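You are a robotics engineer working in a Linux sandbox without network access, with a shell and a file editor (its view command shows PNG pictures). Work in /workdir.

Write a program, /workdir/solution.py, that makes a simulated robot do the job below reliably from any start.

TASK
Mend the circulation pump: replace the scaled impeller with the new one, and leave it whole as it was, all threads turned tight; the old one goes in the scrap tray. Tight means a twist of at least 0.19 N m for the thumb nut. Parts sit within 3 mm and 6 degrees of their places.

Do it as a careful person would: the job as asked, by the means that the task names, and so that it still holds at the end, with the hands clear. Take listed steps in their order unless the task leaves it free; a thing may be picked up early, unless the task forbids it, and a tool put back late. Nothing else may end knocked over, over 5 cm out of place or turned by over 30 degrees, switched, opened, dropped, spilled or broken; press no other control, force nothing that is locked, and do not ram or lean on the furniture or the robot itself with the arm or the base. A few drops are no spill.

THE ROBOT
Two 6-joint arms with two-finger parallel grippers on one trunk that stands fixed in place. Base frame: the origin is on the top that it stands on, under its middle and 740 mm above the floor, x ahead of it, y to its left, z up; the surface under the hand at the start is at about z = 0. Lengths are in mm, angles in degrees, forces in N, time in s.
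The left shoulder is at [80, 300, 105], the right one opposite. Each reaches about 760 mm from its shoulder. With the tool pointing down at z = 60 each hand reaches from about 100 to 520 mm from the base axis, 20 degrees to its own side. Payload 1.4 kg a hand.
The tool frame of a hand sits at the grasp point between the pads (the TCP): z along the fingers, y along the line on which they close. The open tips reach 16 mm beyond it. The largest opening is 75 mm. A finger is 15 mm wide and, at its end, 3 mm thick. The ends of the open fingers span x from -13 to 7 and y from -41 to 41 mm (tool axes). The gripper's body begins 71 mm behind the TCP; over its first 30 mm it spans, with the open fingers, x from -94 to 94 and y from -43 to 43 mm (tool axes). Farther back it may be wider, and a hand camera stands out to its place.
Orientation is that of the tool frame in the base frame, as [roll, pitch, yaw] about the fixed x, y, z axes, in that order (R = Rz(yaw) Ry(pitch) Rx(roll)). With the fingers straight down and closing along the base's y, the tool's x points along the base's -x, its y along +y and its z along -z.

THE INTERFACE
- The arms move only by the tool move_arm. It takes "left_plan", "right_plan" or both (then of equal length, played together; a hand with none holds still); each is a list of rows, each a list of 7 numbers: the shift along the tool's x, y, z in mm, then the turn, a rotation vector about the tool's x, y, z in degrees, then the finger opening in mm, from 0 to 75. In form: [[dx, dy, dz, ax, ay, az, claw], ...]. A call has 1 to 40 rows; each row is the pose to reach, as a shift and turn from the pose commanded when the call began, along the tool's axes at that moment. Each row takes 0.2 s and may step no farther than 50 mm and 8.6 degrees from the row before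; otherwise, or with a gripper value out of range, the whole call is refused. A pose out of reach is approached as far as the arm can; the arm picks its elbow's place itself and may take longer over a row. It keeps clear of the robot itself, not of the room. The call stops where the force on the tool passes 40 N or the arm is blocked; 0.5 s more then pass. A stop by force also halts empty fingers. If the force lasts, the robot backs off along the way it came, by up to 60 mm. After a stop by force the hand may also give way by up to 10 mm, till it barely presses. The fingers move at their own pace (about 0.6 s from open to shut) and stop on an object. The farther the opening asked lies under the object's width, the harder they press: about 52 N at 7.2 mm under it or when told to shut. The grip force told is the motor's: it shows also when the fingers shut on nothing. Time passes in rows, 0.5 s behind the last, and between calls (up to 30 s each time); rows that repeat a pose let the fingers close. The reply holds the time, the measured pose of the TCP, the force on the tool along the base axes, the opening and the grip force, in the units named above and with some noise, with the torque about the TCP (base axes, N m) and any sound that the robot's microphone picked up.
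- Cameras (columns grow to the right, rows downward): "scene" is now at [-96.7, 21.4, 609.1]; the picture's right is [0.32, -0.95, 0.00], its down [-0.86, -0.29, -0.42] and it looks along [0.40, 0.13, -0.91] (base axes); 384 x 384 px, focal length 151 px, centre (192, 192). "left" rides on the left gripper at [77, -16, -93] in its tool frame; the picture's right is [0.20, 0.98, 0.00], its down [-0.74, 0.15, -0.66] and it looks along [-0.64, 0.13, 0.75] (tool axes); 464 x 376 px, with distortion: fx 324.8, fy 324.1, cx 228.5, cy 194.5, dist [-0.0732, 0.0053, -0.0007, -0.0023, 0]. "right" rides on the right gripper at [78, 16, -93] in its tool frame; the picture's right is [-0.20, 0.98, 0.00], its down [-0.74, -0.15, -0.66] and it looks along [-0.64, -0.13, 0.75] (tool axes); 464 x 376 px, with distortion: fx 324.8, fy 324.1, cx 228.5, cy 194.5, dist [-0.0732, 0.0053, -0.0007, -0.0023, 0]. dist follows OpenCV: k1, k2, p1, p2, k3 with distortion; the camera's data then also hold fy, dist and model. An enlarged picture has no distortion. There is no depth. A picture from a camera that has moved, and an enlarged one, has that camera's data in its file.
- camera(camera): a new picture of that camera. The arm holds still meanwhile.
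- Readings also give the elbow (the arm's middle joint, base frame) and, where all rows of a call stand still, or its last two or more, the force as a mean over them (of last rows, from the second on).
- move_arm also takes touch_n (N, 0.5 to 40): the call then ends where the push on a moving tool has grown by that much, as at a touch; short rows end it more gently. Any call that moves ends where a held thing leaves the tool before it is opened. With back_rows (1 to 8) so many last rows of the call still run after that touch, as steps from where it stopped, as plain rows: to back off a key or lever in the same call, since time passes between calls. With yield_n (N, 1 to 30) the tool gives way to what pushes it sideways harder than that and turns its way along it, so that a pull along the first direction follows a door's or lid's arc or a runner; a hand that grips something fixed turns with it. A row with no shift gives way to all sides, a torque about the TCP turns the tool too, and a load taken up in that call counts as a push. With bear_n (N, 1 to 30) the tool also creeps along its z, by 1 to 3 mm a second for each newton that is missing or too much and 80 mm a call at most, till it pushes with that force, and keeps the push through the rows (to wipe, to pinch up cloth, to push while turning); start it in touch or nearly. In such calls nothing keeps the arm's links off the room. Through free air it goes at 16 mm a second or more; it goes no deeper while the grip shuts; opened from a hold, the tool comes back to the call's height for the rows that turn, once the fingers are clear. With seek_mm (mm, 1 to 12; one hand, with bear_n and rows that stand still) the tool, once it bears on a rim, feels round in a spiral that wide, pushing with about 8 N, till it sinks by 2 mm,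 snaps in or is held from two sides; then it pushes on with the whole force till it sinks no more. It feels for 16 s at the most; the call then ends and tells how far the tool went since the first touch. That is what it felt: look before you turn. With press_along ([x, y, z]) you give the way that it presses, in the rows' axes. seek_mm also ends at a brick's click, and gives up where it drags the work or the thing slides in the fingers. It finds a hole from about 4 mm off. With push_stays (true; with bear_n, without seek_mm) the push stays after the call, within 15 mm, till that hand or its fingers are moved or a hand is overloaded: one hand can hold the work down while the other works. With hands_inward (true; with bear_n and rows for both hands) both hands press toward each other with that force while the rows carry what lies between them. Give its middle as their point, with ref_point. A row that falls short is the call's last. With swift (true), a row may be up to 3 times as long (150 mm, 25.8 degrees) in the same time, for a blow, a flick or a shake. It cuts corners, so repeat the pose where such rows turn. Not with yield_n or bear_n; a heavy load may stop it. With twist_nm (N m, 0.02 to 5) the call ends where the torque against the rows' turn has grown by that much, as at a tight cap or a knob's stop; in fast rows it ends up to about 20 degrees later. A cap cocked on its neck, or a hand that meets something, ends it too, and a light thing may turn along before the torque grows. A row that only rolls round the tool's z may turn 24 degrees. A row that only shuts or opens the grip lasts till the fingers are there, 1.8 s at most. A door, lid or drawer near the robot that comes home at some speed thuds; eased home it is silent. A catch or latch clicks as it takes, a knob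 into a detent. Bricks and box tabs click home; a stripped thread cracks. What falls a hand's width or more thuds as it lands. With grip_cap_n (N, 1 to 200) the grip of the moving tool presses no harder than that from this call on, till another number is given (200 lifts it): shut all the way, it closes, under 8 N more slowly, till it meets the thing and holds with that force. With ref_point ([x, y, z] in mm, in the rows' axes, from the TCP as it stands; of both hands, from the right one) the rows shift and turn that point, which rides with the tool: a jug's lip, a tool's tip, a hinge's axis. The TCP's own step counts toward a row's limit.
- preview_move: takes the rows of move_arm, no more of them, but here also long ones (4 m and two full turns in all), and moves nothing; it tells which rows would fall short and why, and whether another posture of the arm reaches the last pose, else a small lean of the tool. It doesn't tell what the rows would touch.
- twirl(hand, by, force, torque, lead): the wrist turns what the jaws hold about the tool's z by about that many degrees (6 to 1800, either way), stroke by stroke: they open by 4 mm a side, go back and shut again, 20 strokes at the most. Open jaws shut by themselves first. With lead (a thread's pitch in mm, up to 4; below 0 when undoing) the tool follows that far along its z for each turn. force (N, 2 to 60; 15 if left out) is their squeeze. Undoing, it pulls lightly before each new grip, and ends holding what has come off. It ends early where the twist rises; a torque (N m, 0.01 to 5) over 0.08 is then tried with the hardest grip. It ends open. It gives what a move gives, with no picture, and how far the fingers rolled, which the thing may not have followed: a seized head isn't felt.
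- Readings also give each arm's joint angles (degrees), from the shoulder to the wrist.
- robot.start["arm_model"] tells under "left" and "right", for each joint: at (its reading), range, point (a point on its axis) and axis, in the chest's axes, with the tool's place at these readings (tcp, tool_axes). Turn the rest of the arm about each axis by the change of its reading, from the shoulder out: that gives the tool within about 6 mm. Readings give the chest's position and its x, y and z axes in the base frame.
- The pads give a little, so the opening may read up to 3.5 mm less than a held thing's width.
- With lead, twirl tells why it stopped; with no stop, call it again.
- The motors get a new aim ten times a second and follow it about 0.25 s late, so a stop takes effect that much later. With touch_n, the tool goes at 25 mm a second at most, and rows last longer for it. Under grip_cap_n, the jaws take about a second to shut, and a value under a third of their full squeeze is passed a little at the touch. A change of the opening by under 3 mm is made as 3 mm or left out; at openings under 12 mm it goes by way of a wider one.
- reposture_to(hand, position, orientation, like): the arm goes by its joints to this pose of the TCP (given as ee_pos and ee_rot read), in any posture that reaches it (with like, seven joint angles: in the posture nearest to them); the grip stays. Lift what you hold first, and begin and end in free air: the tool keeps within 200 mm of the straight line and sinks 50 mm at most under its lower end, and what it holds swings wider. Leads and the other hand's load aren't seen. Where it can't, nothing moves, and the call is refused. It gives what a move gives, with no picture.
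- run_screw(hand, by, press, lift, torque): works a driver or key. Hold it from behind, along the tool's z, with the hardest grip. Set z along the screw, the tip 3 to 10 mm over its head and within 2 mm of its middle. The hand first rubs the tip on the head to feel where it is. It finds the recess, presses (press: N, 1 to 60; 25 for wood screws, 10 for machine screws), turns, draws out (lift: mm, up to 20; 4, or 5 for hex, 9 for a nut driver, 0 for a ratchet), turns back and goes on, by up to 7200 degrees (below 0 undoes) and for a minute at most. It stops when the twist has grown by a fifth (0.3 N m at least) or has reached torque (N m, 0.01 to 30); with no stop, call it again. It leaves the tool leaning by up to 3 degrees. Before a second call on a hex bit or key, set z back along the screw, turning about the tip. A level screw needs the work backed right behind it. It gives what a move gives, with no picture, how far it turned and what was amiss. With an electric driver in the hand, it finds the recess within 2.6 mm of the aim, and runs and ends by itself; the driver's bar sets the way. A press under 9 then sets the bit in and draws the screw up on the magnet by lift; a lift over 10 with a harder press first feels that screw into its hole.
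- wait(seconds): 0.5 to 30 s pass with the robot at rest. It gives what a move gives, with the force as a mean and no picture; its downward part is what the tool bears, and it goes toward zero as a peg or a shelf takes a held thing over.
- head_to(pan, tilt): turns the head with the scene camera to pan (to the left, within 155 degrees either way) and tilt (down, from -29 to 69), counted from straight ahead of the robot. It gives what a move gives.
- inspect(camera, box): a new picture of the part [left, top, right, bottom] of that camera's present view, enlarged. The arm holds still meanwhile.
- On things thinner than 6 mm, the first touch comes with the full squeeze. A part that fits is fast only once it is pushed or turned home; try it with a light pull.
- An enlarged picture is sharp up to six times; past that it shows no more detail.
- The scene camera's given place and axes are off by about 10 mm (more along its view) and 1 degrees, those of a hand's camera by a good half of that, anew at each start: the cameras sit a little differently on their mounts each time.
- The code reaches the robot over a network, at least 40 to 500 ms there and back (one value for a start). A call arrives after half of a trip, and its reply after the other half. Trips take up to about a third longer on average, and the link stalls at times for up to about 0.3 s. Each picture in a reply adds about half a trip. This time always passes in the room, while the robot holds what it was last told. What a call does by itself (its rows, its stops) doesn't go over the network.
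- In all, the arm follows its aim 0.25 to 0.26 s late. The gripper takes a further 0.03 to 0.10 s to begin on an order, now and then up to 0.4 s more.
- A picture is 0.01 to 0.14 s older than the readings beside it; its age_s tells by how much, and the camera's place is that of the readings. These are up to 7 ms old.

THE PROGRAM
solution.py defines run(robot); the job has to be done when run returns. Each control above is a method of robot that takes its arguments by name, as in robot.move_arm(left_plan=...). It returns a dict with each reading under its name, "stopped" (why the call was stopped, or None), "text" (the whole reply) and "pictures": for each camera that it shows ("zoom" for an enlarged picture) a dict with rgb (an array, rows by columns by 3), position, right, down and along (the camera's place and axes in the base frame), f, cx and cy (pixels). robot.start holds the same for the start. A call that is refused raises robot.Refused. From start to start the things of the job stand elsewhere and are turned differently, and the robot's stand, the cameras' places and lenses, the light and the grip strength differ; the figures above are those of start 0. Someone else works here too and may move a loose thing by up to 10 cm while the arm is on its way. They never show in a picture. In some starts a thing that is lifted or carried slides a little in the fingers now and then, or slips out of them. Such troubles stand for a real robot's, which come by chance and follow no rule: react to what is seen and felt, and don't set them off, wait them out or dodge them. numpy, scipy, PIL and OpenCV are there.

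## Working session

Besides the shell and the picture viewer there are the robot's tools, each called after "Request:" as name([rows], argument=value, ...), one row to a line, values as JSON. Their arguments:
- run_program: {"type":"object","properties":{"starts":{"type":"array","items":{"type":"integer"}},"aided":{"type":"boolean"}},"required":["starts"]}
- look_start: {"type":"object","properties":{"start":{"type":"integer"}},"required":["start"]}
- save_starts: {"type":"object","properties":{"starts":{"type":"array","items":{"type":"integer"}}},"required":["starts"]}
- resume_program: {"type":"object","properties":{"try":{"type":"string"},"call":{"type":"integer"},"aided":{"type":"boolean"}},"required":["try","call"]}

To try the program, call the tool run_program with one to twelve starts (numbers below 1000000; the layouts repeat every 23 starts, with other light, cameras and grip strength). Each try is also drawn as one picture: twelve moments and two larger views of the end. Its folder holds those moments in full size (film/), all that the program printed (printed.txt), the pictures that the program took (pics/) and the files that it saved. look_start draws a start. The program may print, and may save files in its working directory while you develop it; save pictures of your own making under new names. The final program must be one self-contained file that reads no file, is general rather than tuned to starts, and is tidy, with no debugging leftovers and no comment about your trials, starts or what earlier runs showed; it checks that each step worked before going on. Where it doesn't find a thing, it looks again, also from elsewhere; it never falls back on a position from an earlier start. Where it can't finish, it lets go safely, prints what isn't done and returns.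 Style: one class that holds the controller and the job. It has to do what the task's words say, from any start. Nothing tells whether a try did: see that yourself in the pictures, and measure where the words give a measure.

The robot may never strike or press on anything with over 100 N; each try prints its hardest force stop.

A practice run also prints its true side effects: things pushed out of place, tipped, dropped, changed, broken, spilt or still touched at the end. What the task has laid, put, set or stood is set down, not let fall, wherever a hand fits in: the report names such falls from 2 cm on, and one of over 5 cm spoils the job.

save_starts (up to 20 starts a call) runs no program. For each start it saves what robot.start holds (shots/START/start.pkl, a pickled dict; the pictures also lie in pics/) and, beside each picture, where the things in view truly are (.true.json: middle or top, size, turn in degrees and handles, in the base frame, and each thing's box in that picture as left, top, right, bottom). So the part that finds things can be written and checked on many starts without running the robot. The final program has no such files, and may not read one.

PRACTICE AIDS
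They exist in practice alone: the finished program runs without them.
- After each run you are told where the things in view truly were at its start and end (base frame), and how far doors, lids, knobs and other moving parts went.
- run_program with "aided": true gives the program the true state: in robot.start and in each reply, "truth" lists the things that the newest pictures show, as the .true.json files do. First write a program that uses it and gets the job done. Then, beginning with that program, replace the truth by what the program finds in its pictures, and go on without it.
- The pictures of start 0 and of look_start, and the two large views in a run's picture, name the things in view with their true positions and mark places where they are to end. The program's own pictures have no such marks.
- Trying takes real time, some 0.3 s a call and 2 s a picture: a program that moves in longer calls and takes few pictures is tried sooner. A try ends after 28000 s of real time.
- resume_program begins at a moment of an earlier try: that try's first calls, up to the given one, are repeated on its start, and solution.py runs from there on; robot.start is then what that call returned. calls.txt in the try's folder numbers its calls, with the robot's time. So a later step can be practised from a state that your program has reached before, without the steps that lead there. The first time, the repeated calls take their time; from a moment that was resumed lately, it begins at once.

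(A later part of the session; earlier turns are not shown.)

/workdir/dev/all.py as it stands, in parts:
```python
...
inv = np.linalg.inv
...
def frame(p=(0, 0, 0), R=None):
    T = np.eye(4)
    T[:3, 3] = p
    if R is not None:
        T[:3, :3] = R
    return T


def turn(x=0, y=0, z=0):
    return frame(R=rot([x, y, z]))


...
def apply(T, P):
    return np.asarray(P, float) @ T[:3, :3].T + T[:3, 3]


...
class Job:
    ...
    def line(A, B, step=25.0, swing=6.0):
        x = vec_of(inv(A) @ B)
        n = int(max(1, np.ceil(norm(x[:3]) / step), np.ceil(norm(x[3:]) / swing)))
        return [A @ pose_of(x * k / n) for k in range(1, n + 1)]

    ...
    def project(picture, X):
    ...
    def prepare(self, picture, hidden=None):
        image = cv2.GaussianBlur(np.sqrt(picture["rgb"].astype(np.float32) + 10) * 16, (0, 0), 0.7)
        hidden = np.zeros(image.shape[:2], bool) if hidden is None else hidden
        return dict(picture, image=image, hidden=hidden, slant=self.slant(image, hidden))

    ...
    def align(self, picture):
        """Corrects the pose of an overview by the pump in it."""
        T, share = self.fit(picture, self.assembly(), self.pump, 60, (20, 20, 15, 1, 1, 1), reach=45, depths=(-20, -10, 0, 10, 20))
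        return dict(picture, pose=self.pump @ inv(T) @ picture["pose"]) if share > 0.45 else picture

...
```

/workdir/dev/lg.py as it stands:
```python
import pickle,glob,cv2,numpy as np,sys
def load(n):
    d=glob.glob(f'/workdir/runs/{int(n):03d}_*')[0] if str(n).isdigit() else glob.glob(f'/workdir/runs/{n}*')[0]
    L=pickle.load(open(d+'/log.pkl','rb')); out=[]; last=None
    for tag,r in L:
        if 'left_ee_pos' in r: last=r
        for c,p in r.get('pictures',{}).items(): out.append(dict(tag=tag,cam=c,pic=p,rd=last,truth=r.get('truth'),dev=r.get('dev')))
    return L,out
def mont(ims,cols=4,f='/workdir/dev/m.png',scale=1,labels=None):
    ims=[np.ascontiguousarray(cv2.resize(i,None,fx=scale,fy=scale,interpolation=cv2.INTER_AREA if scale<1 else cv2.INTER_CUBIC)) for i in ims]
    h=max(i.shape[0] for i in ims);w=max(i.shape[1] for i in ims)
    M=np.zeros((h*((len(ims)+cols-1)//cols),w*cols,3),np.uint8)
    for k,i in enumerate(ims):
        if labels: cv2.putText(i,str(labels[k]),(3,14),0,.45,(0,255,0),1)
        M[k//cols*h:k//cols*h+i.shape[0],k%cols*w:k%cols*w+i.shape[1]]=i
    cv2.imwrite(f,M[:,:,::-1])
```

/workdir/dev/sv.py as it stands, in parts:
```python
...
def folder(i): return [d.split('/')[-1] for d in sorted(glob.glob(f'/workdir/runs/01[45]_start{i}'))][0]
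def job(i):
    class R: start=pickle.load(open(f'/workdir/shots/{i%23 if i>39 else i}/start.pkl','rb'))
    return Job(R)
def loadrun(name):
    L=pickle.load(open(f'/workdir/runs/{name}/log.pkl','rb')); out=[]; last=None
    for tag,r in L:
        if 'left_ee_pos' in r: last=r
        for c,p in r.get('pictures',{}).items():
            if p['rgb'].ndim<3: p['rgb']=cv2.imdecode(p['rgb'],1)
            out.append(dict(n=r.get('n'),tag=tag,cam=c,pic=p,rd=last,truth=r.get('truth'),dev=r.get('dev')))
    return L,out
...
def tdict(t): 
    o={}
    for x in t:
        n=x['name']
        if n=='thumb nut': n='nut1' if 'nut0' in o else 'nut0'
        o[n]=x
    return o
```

Request:
run_program(starts=[0,4,7,9,16,17,20,14], aided=true)

```text
start 0: the program ran to its end; ended at 110 s after 105 calls; force stops 0; side effects: none; picture: runs/016_start0/film.png
truly, at the start (base frame, mm): pump motor middle [293.0, 203.0, 57.0], turned -136.0 degrees; new impeller middle [437.0, 347.0, 18.0], turned -122.0 degrees; pump cover middle [290.0, 207.0, 105.0], turned -136.0 degrees; thumb nut middle [338.0, 254.0, 109.0], turned -136.0 degrees; thumb nut middle [241.0, 159.0, 109.0], turned -136.0 degrees; scrap top [222.0, -49.0, 4.0], turned -98.0 degrees; parts tray middle [545.0, 351.0, 6.0], turned -122.0 degrees; leaflet middle [520.0, -95.0, 133.0], turned -135.0 degrees; scrap tray middle [222.0, -49.0, 13.0], turned -98.0 degrees
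truly, at the end (base frame, mm): pump motor middle [293.0, 203.0, 57.0], turned -136.0 degrees; new impeller middle [437.0, 347.0, 18.0], turned -122.0 degrees; guide ring middle [290.0, 207.0, 88.0], turned -136.0 degrees; pump cover middle [290.0, 207.0, 105.0], turned -136.0 degrees; thumb nut middle [338.0, 254.0, 109.0], turned -136.0 degrees; thumb nut middle [241.0, 159.0, 109.0], turned -149.0 degrees; scaled impeller middle [290.0, 207.0, 82.0], turned -136.0 degrees; scrap top [222.0, -49.0, 4.0], turned -98.0 degrees; scrap tray middle [222.0, -49.0, 13.0], turned -98.0 degrees; leaflet middle [520.0, -95.0, 133.0], turned -135.0 degrees; parts tray middle [545.0, 351.0, 6.0], turned -122.0 degrees

start 4: the program ran to its end; ended at 148 s after 102 calls; force stops 0; side effects: none; picture: runs/016_start4/film.png
truly, at the start (base frame, mm): pump motor middle [297.0, 275.0, 57.0], turned -136.0 degrees; new impeller middle [450.0, 411.0, 18.0], turned -133.0 degrees; pump cover middle [293.0, 278.0, 105.0], turned -136.0 degrees; thumb nut middle [342.0, 325.0, 109.0], turned -136.0 degrees; thumb nut middle [244.0, 231.0, 109.0], turned -136.0 degrees; scrap top [183.0, 67.0, 4.0], turned -44.0 degrees; parts tray middle [556.0, 393.0, 6.0], turned -133.0 degrees; scrap tray middle [183.0, 67.0, 13.0], turned -44.0 degrees; leaflet middle [520.0, -25.0, 133.0], turned -135.0 degrees
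truly, at the end (base frame, mm): pump motor middle [297.0, 275.0, 57.0], turned -136.0 degrees; guide ring middle [293.0, 279.0, 88.0], turned -136.0 degrees; pump cover middle [293.0, 278.0, 105.0], turned -136.0 degrees; thumb nut middle [244.0, 231.0, 109.0], turned -152.0 degrees; scaled impeller middle [293.0, 279.0, 82.0], turned -136.0 degrees; scrap top [183.0, 67.0, 4.0], turned -44.0 degrees; scrap tray middle [183.0, 67.0, 13.0], turned -44.0 degrees; leaflet middle [520.0, -25.0, 133.0], turned -135.0 degrees; parts tray middle [556.0, 393.0, 6.0], turned -133.0 degrees

start 7: the program ran to its end; ended at 211 s after 173 calls; force stops 0; side effects: none; picture: runs/016_start7/film.png
truly, at the start (base frame, mm): pump motor middle [287.0, 265.0, 57.0], turned -73.0 degrees; new impeller middle [123.0, 503.0, 18.0], turned -84.0 degrees; pump cover middle [282.0, 264.0, 105.0], turned -74.0 degrees; thumb nut middle [263.0, 329.0, 109.0], turned -75.0 degrees; thumb nut middle [302.0, 199.0, 109.0], turned -73.0 degrees; scrap top [220.0, 69.0, 4.0], turned -90.0 degrees; leaflet middle [485.0, 300.0, 133.0], turned -90.0 degrees; scrap tray middle [220.0, 69.0, 13.0], turned -90.0 degrees; parts tray middle [206.0, 573.0, 6.0], turned -84.0 degrees
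truly, at the end (base frame, mm): pump motor middle [287.0, 265.0, 57.0], turned -73.0 degrees; pump cover middle [282.0, 264.0, 105.0], turned -74.0 degrees; thumb nut middle [263.0, 329.0, 109.0], turned -92.0 degrees; thumb nut middle [302.0, 199.0, 109.0], turned -73.0 degrees; scrap top [220.0, 69.0, 4.0], turned -90.0 degrees; leaflet middle [504.0, 288.0, 133.0], turned -90.0 degrees; parts tray middle [206.0, 573.0, 6.0], turned -84.0 degrees; scrap tray middle [220.0, 69.0, 13.0], turned -90.0 degrees

start 9: the program ran to its end; ended at 149 s after 103 calls; force stops 0; side effects: none; picture: runs/016_start9/film.png
truly, at the start (base frame, mm): pump motor middle [280.0, 113.0, 57.0], turned -101.0 degrees; new impeller middle [280.0, 316.0, 18.0], turned -91.0 degrees; pump cover middle [276.0, 114.0, 105.0], turned -101.0 degrees; thumb nut middle [288.0, 181.0, 109.0], turned -101.0 degrees; thumb nut middle [263.0, 47.0, 109.0], turned -101.0 degrees; scrap top [399.0, -205.0, 4.0], turned -95.0 degrees; parts tray middle [371.0, 374.0, 6.0], turned -91.0 degrees; scrap tray middle [399.0, -205.0, 13.0], turned -95.0 degrees; leaflet middle [635.0, 50.0, 133.0], turned -90.0 degrees
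truly, at the end (base frame, mm): pump motor middle [280.0, 113.0, 57.0], turned -101.0 degrees; new impeller middle [280.0, 316.0, 18.0], turned -91.0 degrees; pump cover middle [276.0, 114.0, 105.0], turned -101.0 degrees; thumb nut middle [288.0, 181.0, 109.0], turned -111.0 degrees; thumb nut middle [263.0, 47.0, 109.0], turned -101.0 degrees; scrap top [399.0, -205.0, 4.0], turned -95.0 degrees; scrap tray middle [399.0, -205.0, 13.0], turned -95.0 degrees; parts tray middle [371.0, 374.0, 6.0], turned -91.0 degrees; leaflet middle [635.0, 50.0, 133.0], turned -90.0 degrees

start 16: the program ran to its end; ended at 157 s after 126 calls; force stops 0; side effects: none; picture: runs/016_start16/film.png
truly, at the start (base frame, mm): pump motor middle [220.0, 407.0, 57.0], turned -79.0 degrees; new impeller middle [113.0, 622.0, 18.0], turned -89.0 degrees; pump cover middle [216.0, 406.0, 105.0], turned -79.0 degrees; thumb nut middle [228.0, 339.0, 109.0], turned -79.0 degrees; scrap top [218.0, 144.0, 4.0], turned -101.0 degrees; parts tray middle [201.0, 684.0, 6.0], turned -89.0 degrees; leaflet middle [485.0, 350.0, 133.0], turned -90.0 degrees
truly, at the end (base frame, mm): pump motor middle [220.0, 407.0, 57.0], turned -80.0 degrees; guide ring middle [216.0, 406.0, 88.0], turned -80.0 degrees; pump cover middle [216.0, 406.0, 105.0], turned -80.0 degrees; thumb nut middle [203.0, 473.0, 109.0], turned -79.0 degrees; thumb nut middle [228.0, 339.0, 109.0], turned -92.0 degrees; scaled impeller middle [216.0, 406.0, 82.0], turned -80.0 degrees; scrap top [218.0, 144.0, 4.0], turned -101.0 degrees; scrap tray middle [218.0, 144.0, 13.0], turned -101.0 degrees; leaflet middle [485.0, 350.0, 133.0], turned -90.0 degrees; parts tray middle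 [201.0, 684.0, 6.0], turned -89.0 degrees

start 17: the program ran to its end; ended at 120 s after 103 calls; force stops 0; side effects: none; picture: runs/016_start17/film.png
truly, at the start (base frame, mm): pump motor middle [263.0, 301.0, 57.0], turned -113.0 degrees; new impeller middle [438.0, 392.0, 18.0], turned -133.0 degrees; pump cover middle [258.0, 303.0, 105.0], turned -113.0 degrees; thumb nut middle [231.0, 240.0, 109.0], turned -113.0 degrees; scrap top [187.0, -12.0, 4.0], turned -143.0 degrees; parts tray middle [545.0, 373.0, 6.0], turned -133.0 degrees; leaflet middle [520.0, -25.0, 133.0], turned -135.0 degrees; scrap tray middle [187.0, -12.0, 13.0], turned -143.0 degrees
truly, at the end (base frame, mm): pump motor middle [263.0, 301.0, 57.0], turned -113.0 degrees; guide ring middle [258.0, 303.0, 88.0], turned -113.0 degrees; pump cover middle [258.0, 303.0, 105.0], turned -113.0 degrees; thumb nut middle [285.0, 365.0, 109.0], turned -113.0 degrees; thumb nut middle [232.0, 240.0, 109.0], turned -127.0 degrees; scaled impeller middle [258.0, 303.0, 82.0], turned -113.0 degrees; scrap top [187.0, -12.0, 4.0], turned -143.0 degrees; scrap tray middle [187.0, -12.0, 13.0], turned -143.0 degrees; parts tray middle [545.0, 373.0, 6.0], turned -133.0 degrees; leaflet middle [520.0, -25.0, 133.0], turned -135.0 degrees

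start 20: the program ran to its end; ended at 122 s after 105 calls; force stops 0; side effects: none; picture: runs/016_start20/film.png
truly, at the start (base frame, mm): pump motor middle [411.0, 114.0, 57.0], turned -179.0 degrees; new impeller middle [456.0, 347.0, 18.0], turned -137.0 degrees; pump cover middle [410.0, 119.0, 105.0], turned -179.0 degrees; thumb nut middle [342.0, 118.0, 109.0], turned -179.0 degrees; scrap top [232.0, -25.0, 4.0], turned -126.0 degrees; parts tray middle [561.0, 322.0, 6.0], turned -137.0 degrees; scrap tray middle [232.0, -25.0, 13.0], turned -126.0 degrees; leaflet middle [560.0, -59.0, 133.0], turned -134.0 degrees
truly, at the end (base frame, mm): pump motor middle [411.0, 114.0, 57.0], turned -179.0 degrees; new impeller middle [456.0, 347.0, 18.0], turned -137.0 degrees; guide ring middle [410.0, 119.0, 88.0], turned -179.0 degrees; pump cover middle [410.0, 119.0, 105.0], turned -179.0 degrees; thumb nut middle [342.0, 118.0, 109.0], turned 160.0 degrees; scrap top [232.0, -25.0, 4.0], turned -126.0 degrees; scrap tray middle [232.0, -25.0, 13.0], turned -126.0 degrees; leaflet middle [560.0, -59.0, 133.0], turned -134.0 degrees; parts tray middle [561.0, 322.0, 6.0], turned -137.0 degrees

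start 14: the program ran to its end; ended at 142 s after 105 calls; force stops 0; side effects: none; picture: runs/016_start14/film.png
truly, at the start (base frame, mm): pump motor middle [370.0, 331.0, 57.0], turned -177.0 degrees; guide ring middle [370.0, 336.0, 88.0], turned -177.0 degrees; pump cover middle [370.0, 336.0, 105.0], turned -177.0 degrees; thumb nut middle [438.0, 339.0, 109.0], turned -177.0 degrees; scrap top [316.0, 38.0, 4.0], turned -132.0 degrees; scrap tray middle [316.0, 38.0, 13.0], turned -132.0 degrees; parts tray middle [709.0, 417.0, 6.0], turned -144.0 degrees; leaflet middle [575.0, -21.0, 133.0], turned -139.0 degrees
truly, at the end (base frame, mm): pump motor middle [370.0, 331.0, 57.0], turned -177.0 degrees; pump cover middle [370.0, 336.0, 105.0], turned -177.0 degrees; thumb nut middle [302.0, 333.0, 109.0], turned 162.0 degrees; scrap top [316.0, 38.0, 4.0], turned -132.0 degrees; scrap tray middle [316.0, 38.0, 13.0], turned -132.0 degrees; leaflet middle [575.0, -21.0, 133.0], turned -139.0 degrees; parts tray middle [709.0, 417.0, 6.0], turned -144.0 degrees
```

```bash
cd /workdir/runs; cut -c1-190 016_start7/dbg.txt | head -120
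```

```text
> survey  call 0 t 0.0
   > find_pump  call 0 t 0.0
       scan [(0.51, [280.0, 274.0], 108), (0.29, [482.0, 518.0], 28)]
      < glance 30  r193 az-6 z159.5 s-0 t0 w74.9 F[1.2, 0.9, 1.2] 
       scan [(0.29, [282.0, 260.0], 108), (0.17, [236.0, 294.0], 88), (0.17, [350.0, 312.0], 88)]
       fit 14 pump25 0.77 [ 0.3 -0.5  0.6  1.2  1.6  1.2]
   < find_pump   r193 az-6 z159.5 s-0 t0 w74.9 F[1.2, 0.9, 1.2] 
   > calibrate  call 14 t 16.9
       fit 16 pump25 0.71 [ 0.   0.7 -0.9  1.3  1.6 -0. ]
       scan [(0.31, [281.0, 259.0], 109), (0.16, [331.0, 261.0], 117), (0.14, [233.0, 295.0], 117)]
       fit 16 pump25 0.72 [ 0.6 -1.3 -0.3  1.3  1.6  0. ]
       fit 18 pump25 0.76 [ 0.4 -0.9  0.2  0.   0.   0.2]
       scan [(0.29, [287.0, 269.0], 109), (0.13, [325.0, 219.0], 121), (0.11, [257.0, 313.0], 89)]
       fit 18 pump25 0.76 [0.7 1.9 0.2 0.  0.  0. ]
       fit 20 pump25 0.78 [ 1.3 -1.   0.2 -0.1 -0.2  0.1]
       scan [(0.28, [281.0, 287.0], 109), (0.12, [329.0, 227.0], 129), (0.1, [335.0, 301.0], 125)]
       fit 20 pump25 0.78 [-16.8   1.6   0.2  -0.1  -0.2   0. ]
       fit 22 pump25 0.74 [-0.3  0.6  0.2  0.1  0.1 -0.2]
       fit 24 pump25 0.80 [-0.2  1.8  0.1  0.2  0.  -0.1]
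       fit 26 pump25 0.79 [-0.  -0.1  0.2  0.2 -0.  -0. ]
       fit 28 pump25 0.86 [-0.1 -0.2  0.1  0.   0.2  0.2]
   < calibrate   r245 az-11 z154.9 s-0 t0 w74.9 F[1.0, -0.3, 1.3] 
    fit 28 pump25 0.83 [ 3.8  6.2  6.3 -0.2 -0.2  0.4]
    scan [(0.78, [218.0, 74.0], 0)]
    scan [(0.44, [200.0, 576.0], 98)]
    fit 39 pump25 0.83 [ 3.8  6.2  6.3 -0.2 -0.2  0.4]
    scan [(0.78, [218.0, 74.0], 0)]
    scan [(0.44, [200.0, 576.0], 98)]
    fit 50 pump25 0.81 [ 3.7  6.5  6.7 -0.2 -0.2  0.5]
    scan [(0.79, [218.0, 74.0], 0)]
    scan [(0.42, [200.0, 576.0], 98)]
    fit 69 pump25 0.82 [ 2.8  5.   4.8  0.1 -0.3  0.5]
    scan [(0.73, [216.0, 74.0], 0)]
    scan [(0.4, [202.0, 576.0], 98)]
    fit 80 pump25 0.85 [ 5.2  7.   6.9 -0.4  0.1  0.5]
    scan [(0.8, [218.0, 74.0], 0)]
    scan [(0.4, [202.0, 574.0], 98)]
    scan [(0.31, [274.0, 684.0], 0), (0.3, [128.0, 408.0], 0), (0.28, [114.0, 406.0], 0), (0.28, [72.0, 402.0], 0)]
   > search new impeller/bench call 80 t 101.3
      < glance   r379 az61 z160.1 s-0 t9 w74.9 F[-1.1, -2.9, -1.6] 
       scan [(0.15, [72.0, 872.0], 0), (0.12, [88.0, 868.0], 0), (0.11, [78.0, 834.0], 0), (0.1, [72.0, 858.0], 0)]
       scan [(0.56, [526.0, 386.0], 0), (0.49, [444.0, 194.0], 0), (0.48, [348.0, 318.0], 0), (0.46, [642.0, 536.0], 0)]
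      < glance   r413 az11 z164.2 s-0 t13 w74.9 F[-4.9, 0.6, 0.6] 
       scan [(0.35, [550.0, 370.0], 0), (0.33, [506.0, 368.0], 0), (0.3, [578.0, 402.0], 0), (0.29, [488.0, 364.0], 0)]
       fit 96 imp 0.39 [-0.7 16.6  2.3  0.3  0.1  0. ]
       fit 96 imp 0.42 [-0.6 15.9  1.6  4.5  0.5 -0. ]
       fit 96 imp 0.41 [  0.8 -12.2   3.1  -0.   -0.1   0. ]
       fit 96 imp 0.49 [ 0.8 -7.3 10.5  4.7  0.6  0. ]
       fit 96 imp 0.19 [  2.2 -20.8   1.6   0.   -0.1  -0. ]
       fit 96 imp 0.29 [  0.2 -15.7   3.7  -0.7  -7.2   0.1]
       fit 96 imp 0.42 [ -9.9 -12.9   4.    0.    0.1  -0. ]
       fit 96 imp 0.47 [-9.8 -7.9 12.9 -0.1 -2.2 -0. ]
      < glance   r339 az-15 z157.0 s-0 t6 w74.9 F[-2.6, 1.2, -1.8] 
       scan [(0.4, [458.0, 162.0], 0), (0.4, [444.0, 206.0], 0), (0.37, [480.0, 154.0], 0), (0.3, [478.0, 234.0], 0)]
       fit 98 imp 0.54 [0.  1.6 3.6 0.3 0.  0. ]
       fit 98 imp 0.55 [-0.6 -4.5 -1.7 -0.1  3.3  0. ]
       fit 98 imp 0.24 [-3.3 -1.4  0.1 -0.  -0.  -0. ]
       fit 98 imp 0.26 [-2.8 -2.8  1.9  8.4  2.7  0. ]
       fit 98 imp 0.56 [ 7.4 15.4 -3.4 -0.2 -0.  -0. ]
       fit 98 imp 0.54 [ 5.6 12.  -9.3  0.2 -3.2 -0. ]
   < search   r339 az-15 z157.0 s-0 t6 w74.9 F[-2.6, 1.2, -1.8] | true [123.0, 503.0, 18.0] tilt 0 yaw -84.0 err [ 340.8 -343.8   -7.4]
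< survey   r339 az-15 z157.0 s-0 t6 w74.9 F[-2.6, 1.2, -1.8] 
offsets [-0.   -0.62  0.56 -0.3   2.01 -1.98] pump [282.25 269.67   0.     0.     0.   107.29] [282.0, 264.0, 105.0] -74.0
trays [218.  74.   0.   0.   0.   0.] {'name': 'scrap tray', 'centre': [220.0, 69.0, 13.0], 'size': [140.0, 140.0, 25.0], 'yaw': -90.0, 'tilt': 0, 'foot_top_z': [0.0, 25.0]} [200. 576.   0. 
new | true [123.0, 503.0, 18.0] tilt 0 yaw -84.0 err [ 340.8 -343.8   -7.4]
== checkpoint survey 98 130.0
> straddle thumb nut/pump call 98 t 130.0
   < plan_strokes thumb nut/pump (0, -115, 115) r339 az-15 z157.0 s-0 t6 w74.9 F[-2.6, 1.2, -1.8] | true [263.0, 329.0, 109.0] tilt 0 yaw -75.0 err [-1.   5.6  0. ]
       fit 100 pump25 0.79 [ 0.4 -0.4 -0.3 -0.  -0.4  0.2]
   < sight thumb nut/pump True r205 az10 z138.9 s-0 t0 w39.9 F[2.1, -1.6, 0.0] | true [263.0, 329.0, 109.0] tilt 0 yaw -75.0 err [-0.8  5.9  0.1]
       fit 104 pump25 0.74 [ 0.2  0.2 -0.  -0.2 -0.4 -0.1]
   < sight thumb nut/pump True r205 az10 z110.6 s0 t0 w39.9 F[0.4, -0.4, 0.7] | true [263.0, 329.0, 109.0] tilt 0 yaw -75.0 err [-0.9  6.1  0.1]
< straddle  (0, -115, 0, 115) r205 az10 z110.3 s-0 t1 w39.9 F[-1.7, -0.3, -0.7] | true [263.0, 329.0, 109.0] tilt 0 yaw -75.0 err [-0.9  6.1  0.1]
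== checkpoint nut 107 141.8
s -20 -18.5 M [0.08, -0.07, 0.23] [0.31, -0.9, 0.21] 24.8 30.6 ([263.0, 329.0, 109.0], -79.0, -73.0)
s -14 -15.4 M [-0.11, 0.12, -0.15] [-0.38, 0.15, 0.42] 24.4 30.2 ([263.0, 329.0, 109.0], -79.0, -73.0)
s -8 -9.8 M [-0.2, 0.11, -0.14] [1.85, 0.46, 0.35] 24.4 30.5 
s -2 -3.0 M [-0.03, -0.13, -0.09] [-0.93, -0.77, 0.17] 24.4 29.8 ([263.0, 329.0, 109.0], -67.0, -73.0)
s 4 3.3 M [0.12, -0.08, -0.06] [-0.77, -0.25, 0.24] 24.4 29.6 
s 10 9.0 M [-0.22, -0.02, -0.05] [-1.76, 0.54, -0.31] 24.4 30.6 ([263.0, 329.0, 109.0], -55.0, -73.0)
s 16 14.9 M [-0.28, 0.09, -0.04] [1.02, 1.31, -0.19] 24.4 29.4 
s 22 21.1 M [-0.24, 0.04, -0.07] [1.35, 1.26, -0.84] 24.4 30.0 ([263.0, 329.0, 109.0], -43.0, -73.0)
s 28 27.2 M [-0.01, -0.01, 0.02] [0.8, -0.49, -0.76] 24.4 29.5 
s 34 32.9 M [0.13, 0.08, -0.06] [1.68, -0.32, -0.53] 24.4 30.1 ([263.0, 329.0, 109.0], -31.0, -73.0)
s 40 39.0 M [0.1, 0.06, -0.05] [1.7, 0.32, -0.15] 24.4 30.0 
s 46 45.4 M [0.11, 0.12, -0.06] [3.18, 0.53, 0.84] 24.4 29.9 ([263.0, 329.0, 109.0], -19.0, -73.0)
s 52 50.9 M [-0.11, -0.13, -0.07] [1.23, 1.1, 0.47] 24.4 30.2 
s 58 56.9 M [-0.13, -0.17, -0.02] [1.22, 1.26, 0.27] 24.4 29.7 ([263.0, 329.0, 109.0], -7.0, -73.0)
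s 52 52.8 M [0.14, 0.11, 0.08] [-0.49, -0.39, -0.86] 24.4 29.8 
s 46 47.0 M [0.19, 0.2, 0.07] [-0.5, -0.8, 0.02] 24.4 30.0 ([263.0, 329.0, 109.0], -17.0, -73.0)
s 40 40.6 M [0.15, 0.01, 0.02] [-2.67, -0.64, -2.31] 24.4 29.7 
s 34 34.7 M [0.12, -0.02, 0.02] [-2.46, -0.59, -2.29] 24.4 30.7 ([263.0, 329.0, 109.0], -29.0, -73.0)
s 28 28.9 M [0.09, 0.09, 0.06] [-1.15, -0.17, -1.03] 24.4 30.2 
s 22 22.5 M [-0.1, -0.02, -0.01] [-2.67, 0.69, -1.39] 24.4 30.0 ([263.0, 329.0, 109.0], -41.0, -73.0)
s 16 16.7 M [0.03, 0.03, 0.04] [-0.64, 0.61, 0.22] 24.4 30.0 
s 10 11.0 M [0.19, 0.02, 0.04] [-0.68, -0.22, 0.05] 24.4 29.5 ([263.0, 329.0, 109.0], -53.0, -73.0)
s 4 4.7 M [-0.11, -0.03, 0.07] [-1.51, 0.36, 0.28] 24.4 29.9 
s -2 -1.1 M [-0.11, -0.02, 0.11] [-0.45, -0.1, 0.71] 24.4 29.9 ([263.0, 329.0, 109.0], -65.0, -73.0)
s -8 -6.7 M [-0.13, 0.08, 0.1] [-0.83, 1.13, -0.27] 24.4 30.0 
s -14 -12.5 M [0.05, -0.07, 0.17] [-0.56, 0.65, 0.01] 24.4 29.6 ([263.0, 329.0, 109.0], -77.0, -73.0)
s -20 -17.9 M [0.24, -0.05, 0.22] [0.6, -0.34, -0.15] 24.4 30.2 
s -26 -23.2 M [-0.09, 0.14, 0.33] [1.18, 0.5, 0.19] 24.4 30.4 ([263.0, 329.0, 109.0], -86.0, -73.0)
s -32 -28.9 M [0.12, -0.21, 0.41] [-0.87, 0.08, 0.46] 24.4 30.2 
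s -38 -35.5 M [0.02, -0.02, 0.26] [2.83, 0.21, 1.46] 24.8 32.4 ([263.0, 329.0, 109.0], -90.0, -73.0)
s -44 -41.8 M [-0.04, 0.04, 0.23] [2.44, 0.14, 1.26] 24.8 32.9 
s -50 -48.7 M [0.13, -0.09, 0.16] [1.92, -0.43, 0.11] 24.8 30.8 ([263.0, 329.0, 109.0], -91.0, -73.0)
s -56 -54.1 M [0.15, -0.15, 0.21] [2.21, -0.72, 1.21] 24.4 29.7 
s -62 -58.7 M [0.15, -0.34, 0.34] [0.6, -0.35, 0.61] 24.4 30.0 ([263.0, 329.0, 109.0], -91.0, -73.0)
s -68 -65.5 M [0.03, -0.16, 0.26] [0.27, 0.44, 0.66] 24.8 32.5 
s -74 -72.2 M [0.03, -0.12, 0.24] [0.77, 0.08, 0.83] 25.1 32.1 ([263.0, 329.0, 109.0], -91.0, -73.0)
s -80 -78.6 M [-0.03, 0.1, 0.14] [1.8, 0.06, 0.2] 24.8 31.4 
s -86 -84.2 M [0.07, -0.23, 0.21] [0.57, -0.6, 0.25] 24.4 30.1 ([263.0, 329.0, 109.0], -91.0, -73.0)
s -92 -89.2 M [0.07, -0.35, 0.37] [1.51, -1.44, 1.23] 24.4 30.3 
s -98 -95.5 M [-0.13, -0.03, 0.3] [0.71, 1.07, 0.58] 24.8 31.6 ([263.0, 329.0, 109.0], -92.0, -73.0)
s -104 -102.2 M [-0.1, -0.22, 0.23] [1.65, -0.32, 0.6] 25.1 32.4 
s -110 -108.8 M [-0.05, -0.11, 0.14] [1.16, -0.76, 0.56] 24.8 31.6 ([263.0, 329.0, 109.0], -92.0, -73.0)
s 0 -109.8 M [-0.07, 0.04, 0.04] [0.43, 0.42, -0.1] 39.6 0.0 ([263.0, 329.0, 109.0], -92.0, -73.0)
```

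```bash
cd /workdir/runs; for s in 0 20; do echo == $s; grep "^s \|^   !" 016_start$s/dbg.txt | cut -c1-150; done; for s in 4 9 14 16 17; do echo == $s; grep "^s " 016_start$s/dbg.txt | awk '{printf "%s:%s ", $2, $7}' | tr -d ']'; echo; done;  grep -h "^offsets\|^new\|^   !" 016_*/dbg.txt | cut -c1-260
```

```text
== 0
s -20 -19.0 M [0.2, -0.19, 0.08] [0.29, -0.97, 0.8] 24.4 30.6 ([241.0, 159.0, 109.0], -136.0, -136.0)
s -14 -15.9 M [-0.02, 0.11, -0.18] [1.76, -0.26, 1.34] 24.4 30.3 ([241.0, 159.0, 109.0], -133.0, -136.0)
s -8 -9.9 M [-0.01, -0.05, -0.15] [0.42, -0.98, 1.64] 24.4 30.6 
s -2 -3.4 M [-0.17, 0.05, -0.12] [0.45, 0.28, 0.33] 24.5 30.2 ([241.0, 159.0, 109.0], -121.0, -136.0)
s 4 2.9 M [-0.01, 0.05, -0.06] [0.46, 0.18, 0.94] 24.5 30.0 
s 10 8.9 M [-0.19, 0.0, -0.04] [0.53, 0.7, 0.11] 24.4 31.0 ([241.0, 159.0, 109.0], -108.0, -136.0)
s 16 14.9 M [-0.18, 0.01, -0.07] [0.67, -0.06, 0.77] 24.4 30.8 
s 22 20.8 M [-0.26, -0.04, -0.04] [1.13, 0.53, 0.46] 24.4 30.2 ([241.0, 159.0, 109.0], -96.0, -136.0)
s 28 27.2 M [-0.19, 0.01, -0.04] [2.97, -0.81, 1.44] 24.4 30.3 
s 34 33.1 M [0.13, 0.06, -0.03] [1.94, -0.03, 0.72] 24.5 30.1 ([241.0, 159.0, 109.0], -84.0, -136.0)
s 40 38.7 M [0.01, 0.1, -0.07] [1.33, 0.06, 1.07] 24.5 30.7 
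s 46 45.2 M [0.21, 0.05, -0.12] [2.91, -2.15, 2.24] 24.4 30.1 ([241.0, 159.0, 109.0], -71.0, -136.0)
s 52 50.7 M [-0.17, -0.2, -0.05] [-0.01, 1.16, -0.21] 24.4 30.4 
s 58 57.0 M [0.15, 0.08, -0.06] [2.74, -1.3, 1.49] 24.4 30.6 ([241.0, 159.0, 109.0], -59.0, -136.0)
s 52 52.7 M [0.19, 0.14, 0.05] [-0.61, -0.05, -0.49] 24.4 30.8 
s 46 46.9 M [0.18, 0.1, 0.05] [-1.34, 0.79, -1.06] 24.4 30.3 ([241.0, 159.0, 109.0], -69.0, -136.0)
s 40 40.5 M [0.27, 0.09, 0.02] [-0.04, 0.03, 0.86] 24.4 30.2 
s 34 34.8 M [0.18, 0.06, 0.03] [-0.05, 1.07, 0.46] 24.4 30.0 ([241.0, 159.0, 109.0], -81.0, -136.0)
s 28 28.6 M [0.04, 0.0, 0.06] [-0.45, 1.1, 0.52] 24.4 29.9 
s 22 22.5 M [-0.09, -0.09, 0.03] [-0.97, 1.74, 0.14] 24.4 30.1 ([241.0, 159.0, 109.0], -93.0, -136.0)
s 16 16.7 M [-0.24, -0.1, 0.04] [-1.88, 2.35, -0.18] 24.4 29.7 
s 10 10.7 M [-0.01, -0.04, 0.04] [-1.03, 1.93, -0.19] 24.4 30.1 ([241.0, 159.0, 109.0], -104.0, -136.0)
s 4 4.5 M [-0.08, 0.05, -0.01] [-1.15, 1.76, -0.23] 24.4 30.0 
s -2 -1.5 M [-0.13, -0.01, 0.04] [-0.57, 2.19, 0.24] 24.4 30.1 ([241.0, 159.0, 109.0], -117.0, -136.0)
s -8 -7.1 M [0.09, -0.15, 0.06] [-1.98, 1.59, 0.13] 24.4 30.0 
s -14 -12.4 M [0.17, -0.14, 0.13] [0.85, -1.61, 0.88] 24.4 30.1 ([241.0, 159.0, 109.0], -127.0, -136.0)
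s -20 -17.9 M [0.15, -0.22, 0.16] [-0.25, -0.76, 0.37] 24.4 30.2 
s -26 -24.0 M [-0.05, 0.01, 0.24] [1.72, -0.7, 0.63] 24.4 29.9 ([241.0, 159.0, 109.0], -138.0, -136.0)
s -32 -29.5 M [-0.01, -0.12, 0.29] [1.47, -0.86, 0.95] 24.4 30.6 
s -38 -34.9 M [-0.05, -0.21, 0.36] [1.01, -1.82, 1.16] 24.5 30.5 ([241.0, 159.0, 109.0], -145.0, -136.0)
s -44 -41.2 M [0.04, -0.25, 0.34] [0.71, -2.01, 0.91] 24.6 31.9 
s -50 -47.4 M [0.01, -0.23, 0.31] [0.77, -1.87, 1.22] 25.1 33.1 ([241.0, 159.0, 109.0], -148.0, -136.0)
s -56 -54.0 M [-0.01, -0.07, 0.23] [1.16, -2.05, 1.63] 24.9 32.9 
s -62 -60.5 M [0.07, -0.25, 0.16] [0.22, -1.08, 0.86] 24.5 31.0 ([241.0, 159.0, 109.0], -148.0, -136.0)
s -68 -65.2 M [-0.06, -0.34, 0.27] [0.57, -2.27, 0.82] 24.4 30.2 
s -74 -71.2 M [-0.15, -0.3, 0.34] [-0.2, -0.67, 0.45] 24.6 31.5 ([241.0, 159.0, 109.0], -148.0, -136.0)
s -80 -77.6 M [-0.18, -0.19, 0.23] [-0.01, -0.39, 0.06] 25.1 34.1 
s -86 -83.9 M [-0.18, -0.2, 0.21] [1.22, -1.15, 0.7] 24.9 32.8 ([241.0, 159.0, 109.0], -148.0, -136.0)
s -92 -90.7 M [-0.1, -0.19, 0.13] [0.74, -2.14, 1.66] 24.5 30.9 
s -98 -95.4 M [-0.18, -0.19, 0.26] [0.51, -1.79, 1.34] 24.4 29.8 ([241.0, 159.0, 109.0], -148.0, -136.0)
s -104 -101.5 M [-0.14, -0.08, 0.32] [-0.09, -0.95, 0.92] 24.6 31.1 
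s -110 -107.8 M [-0.25, -0.16, 0.27] [0.41, -0.86, 0.37] 24.9 33.2 ([241.0, 159.0, 109.0], -149.0, -136.0)
s 0 -109.8 M [-0.01, 0.0, -0.01] [0.02, -0.78, 0.06] 39.9 0.1 ([241.0, 159.0, 109.0], -149.0, -136.0)
== 20
s -20 -18.0 M [0.18, -0.23, 0.23] [0.6, -1.64, 0.94] 24.5 49.2 ([342.0, 118.0, 109.0], 177.0, -179.0)
s -14 -15.8 M [0.12, -0.18, -0.23] [-1.31, 1.22, -0.08] 24.5 49.3 ([342.0, 118.0, 109.0], 179.0, -179.0)
s -8 -9.7 M [0.03, -0.12, -0.22] [0.06, 0.49, 0.39] 24.5 48.4 
s -2 -3.4 M [-0.05, 0.08, -0.15] [1.51, 0.13, 0.46] 24.5 49.1 ([342.0, 118.0, 109.0], -169.0, -179.0)
s 4 2.9 M [0.03, -0.04, -0.13] [0.82, -0.54, 0.28] 24.5 48.5 
s 10 9.1 M [-0.21, 0.04, -0.08] [0.27, 0.46, 0.26] 24.5 48.6 ([342.0, 118.0, 109.0], -157.0, -179.0)
s 16 15.1 M [-0.19, 0.13, -0.04] [2.59, -1.09, 2.55] 24.5 49.0 
s 22 21.1 M [0.01, -0.08, -0.09] [0.27, 0.22, 0.56] 24.5 48.6 ([342.0, 118.0, 109.0], -145.0, -179.0)
s 28 27.0 M [0.1, -0.14, -0.07] [1.8, -1.51, 1.46] 24.5 49.7 
s 34 33.0 M [0.04, -0.17, -0.05] [0.44, -1.25, 1.51] 24.5 48.6 ([342.0, 118.0, 109.0], -133.0, -179.0)
s 40 39.1 M [0.1, -0.07, -0.07] [-0.62, 0.4, 0.51] 24.5 49.1 
s 46 45.2 M [-0.24, -0.1, -0.02] [-0.06, -0.04, 0.29] 24.5 49.2 ([342.0, 118.0, 109.0], -121.0, -179.0)
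s 52 50.9 M [-0.07, -0.04, -0.05] [2.9, -1.48, 1.46] 24.5 48.4 
s 58 57.1 M [0.11, -0.11, -0.07] [1.87, -0.11, 1.08] 24.5 49.0 ([342.0, 118.0, 109.0], -109.0, -179.0)
s 52 52.3 M [0.23, 0.09, 0.05] [-1.11, -0.22, 0.35] 24.5 49.4 
s 46 46.4 M [-0.03, -0.02, 0.07] [-3.68, 1.85, -0.04] 24.5 48.8 ([342.0, 118.0, 109.0], -120.0, -179.0)
s 40 40.4 M [-0.12, -0.15, 0.09] [-2.42, 0.91, 0.25] 24.5 49.0 
s 34 34.6 M [0.32, -0.03, 0.01] [-1.5, -0.26, 0.05] 24.5 48.8 ([342.0, 118.0, 109.0], -132.0, -179.0)
s 28 28.4 M [0.12, 0.06, 0.0] [-0.7, -0.72, 1.19] 24.5 49.0 
s 22 22.6 M [0.25, 0.12, 0.06] [0.35, -1.1, 1.04] 24.5 48.8 ([342.0, 118.0, 109.0], -144.0, -179.0)
s 16 16.5 M [0.07, -0.01, 0.0] [-1.47, 0.08, 0.9] 24.5 48.8 
s 10 10.6 M [-0.15, 0.01, 0.08] [-1.78, 0.62, 0.73] 24.5 48.5 ([342.0, 118.0, 109.0], -156.0, -179.0)
s 4 4.6 M [-0.07, 0.01, 0.03] [-0.19, -0.2, 1.06] 24.5 49.1 
s -2 -1.0 M [0.26, 0.08, 0.1] [-0.41, -1.55, 0.46] 24.5 49.5 ([342.0, 118.0, 109.0], -167.0, -179.0)
s -8 -6.7 M [0.05, 0.04, 0.16] [1.12, -1.52, 1.32] 24.5 48.7 
s -14 -12.4 M [0.13, -0.24, 0.17] [-1.2, -0.22, 0.82] 24.5 48.7 ([342.0, 118.0, 109.0], -178.0, -179.0)
s -20 -17.7 M [0.1, -0.09, 0.32] [-1.04, -0.64, 0.93] 24.5 48.9 
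s -26 -22.9 M [0.06, 0.0, 0.4] [1.91, -2.53, 2.67] 24.5 49.1 ([342.0, 118.0, 109.0], 172.0, -179.0)
s -32 -28.6 M [0.11, -0.04, 0.46] [0.23, -1.76, 1.6] 24.5 49.2 
s -38 -33.8 M [0.15, -0.11, 0.53] [-0.6, -0.99, 1.19] 24.7 49.4 ([342.0, 118.0, 109.0], 164.0, -179.0)
s -44 -40.6 M [0.1, -0.4, 0.44] [0.56, -2.25, 1.88] 24.8 50.8 
s -50 -47.2 M [0.11, -0.36, 0.32] [0.02, -1.69, 1.2] 24.8 51.7 ([342.0, 118.0, 109.0], 163.0, -179.0)
s -56 -54.1 M [0.05, -0.24, 0.22] [1.58, -2.6, 1.58] 24.7 50.2 
s -62 -60.0 M [0.11, -0.18, 0.37] [-0.91, -1.3, 1.23] 24.1 48.0 ([342.0, 118.0, 109.0], 163.0, -179.0)
s -68 -64.1 M [-0.04, -0.46, 0.53] [-0.51, -2.05, 1.2] 24.5 48.7 
s -74 -70.5 M [0.02, -0.08, 0.48] [1.0, -2.45, 1.22] 24.7 50.6 ([342.0, 118.0, 109.0], 162.0, -179.0)
s -80 -77.1 M [-0.06, -0.23, 0.39] [0.1, -0.96, 0.79] 24.8 51.5 
s -86 -84.0 M [-0.1, -0.21, 0.26] [-1.91, 0.12, 0.15] 24.7 50.5 ([342.0, 118.0, 109.0], 161.0, -179.0)
s -92 -90.2 M [-0.03, -0.11, 0.24] [1.85, -2.66, 1.71] 24.3 48.0 
s -98 -95.0 M [0.03, -0.09, 0.49] [0.29, -1.76, 0.83] 24.3 48.8 ([342.0, 118.0, 109.0], 161.0, -179.0)
s -104 -100.7 M [-0.15, -0.25, 0.5] [0.5, -1.38, 1.3] 24.7 50.5 
s -110 -107.1 M [-0.21, -0.26, 0.4] [1.03, -1.48, 1.55] 24.8 51.3 ([342.0, 118.0, 109.0], 160.0, -179.0)
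s 0 -109.7 M [-0.03, 0.05, 0.05] [-0.28, 0.02, 0.04] 39.8 0.0 ([342.0, 118.0, 109.0], 160.0, -179.0)
== 4
-20:0.21 -14:-0.16 -8:-0.18 -2:-0.05 4:-0.02 10:-0.1 16:-0.05 22:-0.04 28:-0.02 34:-0.11 40:-0.04 46:-0.01 52:-0.06 58:-0.07 52:0.01 46:0.05 40:0.06 34:0.06 28:0.08 22:0.04 16:0.02 10:0.03 4:0.04 -2:0.06 -8:0.14 -14:0.18 -20:0.23 -26:0.27 -32:0.42 -38:0.38 -44:0.23 -50:0.13 -56:0.22 -62:0.38 -68:0.32 -74:0.31 -80:0.17 -86:0.19 -92:0.34 -98:0.32 -104:0.27 -110:0.16 0:0.05 
== 9
-20:0.07 -14:-0.18 -8:-0.1 -2:-0.1 4:-0.07 10:-0.08 16:-0.05 22:-0.05 28:-0.06 34:-0.06 40:-0.06 46:-0.08 52:-0.03 58:-0.01 52:0.05 46:0.02 40:0.04 34:0.02 28:0.04 22:0.02 16:0.01 10:0.04 4:0.09 -2:0.05 -8:0.08 -14:0.07 -20:0.13 -26:0.2 -32:0.19 -38:0.35 -44:0.36 -50:0.3 -56:0.17 -62:0.11 -68:0.18 -74:0.31 -80:0.29 -86:0.21 -92:0.15 -98:0.19 -104:0.31 -110:0.32 0:0.05 
== 14
-20:0.14 -14:-0.16 -8:-0.2 -2:-0.09 4:-0.06 10:-0.07 16:-0.02 22:-0.1 28:-0.08 34:-0.05 40:-0.1 46:-0.01 52:-0.04 58:-0.04 52:0.03 46:0.09 40:0.04 34:0.0 28:0.07 22:0.07 16:0.04 10:0.07 4:0.03 -2:0.06 -8:0.08 -14:0.14 -20:0.2 -26:0.29 -32:0.35 -38:0.41 -44:0.49 -50:0.57 -56:0.39 -62:0.27 -68:0.18 -74:0.34 -80:0.55 -86:0.47 -92:0.31 -98:0.16 -104:0.31 -110:0.51 0:0.02 
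== 16
-20:0.11 -14:-0.13 -8:-0.1 -2:-0.13 4:-0.06 10:-0.05 16:-0.08 22:-0.04 28:-0.07 34:-0.09 40:-0.08 46:-0.06 52:-0.07 58:-0.04 52:0.08 46:0.02 40:0.05 34:0.1 28:0.04 22:0.07 16:0.02 10:0.06 4:0.06 -2:0.12 -8:0.12 -14:0.17 -20:0.19 -26:0.24 -32:0.37 -38:0.35 -44:0.29 -50:0.22 -56:0.15 -62:0.26 -68:0.35 -74:0.28 -80:0.18 -86:0.12 -92:0.27 -98:0.38 -104:0.29 -110:0.2 0:-0.01 
== 17
-20:0.22 -14:-0.17 -8:-0.13 -2:-0.1 4:-0.08 10:-0.05 16:-0.06 22:-0.06 28:-0.05 34:-0.06 40:-0.08 46:-0.09 52:-0.07 58:-0.06 52:0.05 46:0.05 40:0.02 34:0.07 28:0.02 22:0.01 16:0.05 10:0.06 4:0.05 -2:0.05 -8:0.08 -14:0.18 -20:0.21 -26:0.28 -32:0.35 -38:0.46 -44:0.37 -50:0.29 -56:0.11 -62:0.23 -68:0.36 -74:0.4 -80:0.23 -86:0.13 -92:0.18 -98:0.37 -104:0.33 -110:0.2 0:0.05 
offsets [-0.   -0.62  0.75  1.29  1.53 -1.55] pump [282.49 211.23   0.     0.     0.    45.09] [290.0, 207.0, 105.0] -136.0
new | true [437.0, 347.0, 18.0] tilt 0 yaw -122.0 err [-9.1  5.2  2.3]
offsets [ 0.   -0.24  0.08 -0.33  1.14 -1.93] pump [370.71 340.37   0.     0.     0.     3.66] [370.0, 336.0, 105.0] -177.0
new | true [607.0, 455.0, 18.0] tilt 0 yaw -144.0 err [1.6 7.7 0.8]
offsets [-0.   -0.19  0.66  0.29  1.43  0.03] pump [212.86 407.68   0.     0.     0.   100.69] [216.0, 406.0, 105.0] -79.0
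new | true [113.0, 622.0, 18.0] tilt 0 yaw -89.0 err [-5.8  5.8  2.9]
offsets [ 0.   -0.73  1.13  2.17  0.46 -0.83] pump [245.4  303.77   0.     0.     0.    67.4 ] [258.0, 303.0, 105.0] -113.0
new | true [438.0, 392.0, 18.0] tilt 0 yaw -133.0 err [-11.5   3.6   0.6]
offsets [-0.   -0.3   0.09 -3.23 -0.61  1.41] pump [424.16 118.01   0.     0.     0.     0.66] [410.0, 119.0, 105.0] -179.0
new | true [456.0, 347.0, 18.0] tilt 0 yaw -137.0 err [14.4 -0.5 -3.2]
offsets [-0.   -0.27  0.03 -0.07 -0.89  0.19] pump [294.26 275.85   0.     0.     0.    43.83] [293.0, 278.0, 105.0] -136.0
new | true [450.0, 411.0, 18.0] tilt 0 yaw -133.0 err [ 3.4 -0.8 -1.7]
offsets [-0.   -0.62  0.56 -0.3   2.01 -1.98] pump [282.25 269.67   0.     0.     0.   107.29] [282.0, 264.0, 105.0] -74.0
new | true [123.0, 503.0, 18.0] tilt 0 yaw -84.0 err [ 340.8 -343.8   -7.4]
offsets [-0.   -0.5   0.96  1.4  -0.24 -2.04] pump [266.53 115.33   0.     0.     0.    79.45] [276.0, 114.0, 105.0] -101.0
new | true [280.0, 316.0, 18.0] tilt 0 yaw -91.0 err [-9.1  2.7 -1.7]
```

```bash
cd /workdir/dev
cat > t6.py <<'E'
from sv import *
ims=[]
for i in (7,9,16,3,12,20):
    j=job(i); L,o=loadrun(folder(i)); p=[x for x in o if x['cam']=='overview'][0]; T=tdict(p['truth']); pic=j.prepare(p['pic'])
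    j.pump=frame([*T['pump cover']['centre'][:2],0])@turn(z=T['pump cover']['yaw']); pic=j.align(pic)
    t=T['leaflet']; P=frame([*t['centre'][:2],0])@turn(z=t['yaw']); a=np.radians(float(sys.argv[1]))
    u,v=np.meshgrid(np.arange(-240,240),np.arange(330,-30,-1.))
    X=np.dstack([u,-96.5+v*np.sin(a),v*np.cos(a)])
    uv=j.project(pic,apply(inv(pic['pose'])@P,X)).astype(np.float32); im=cv2.remap(pic['rgb'],uv,None,1)
    for x in(-210,210): cv2.line(im,(x+240,0),(x+240,360),(255,0,0),1)
    for y in range(0,301,50): cv2.line(im,(0,330-y),(20,330-y),(255,0,0),1)
    ims.append(im)
mont(ims,3)
E
python t6.py 20
```

```text
(no output)
```

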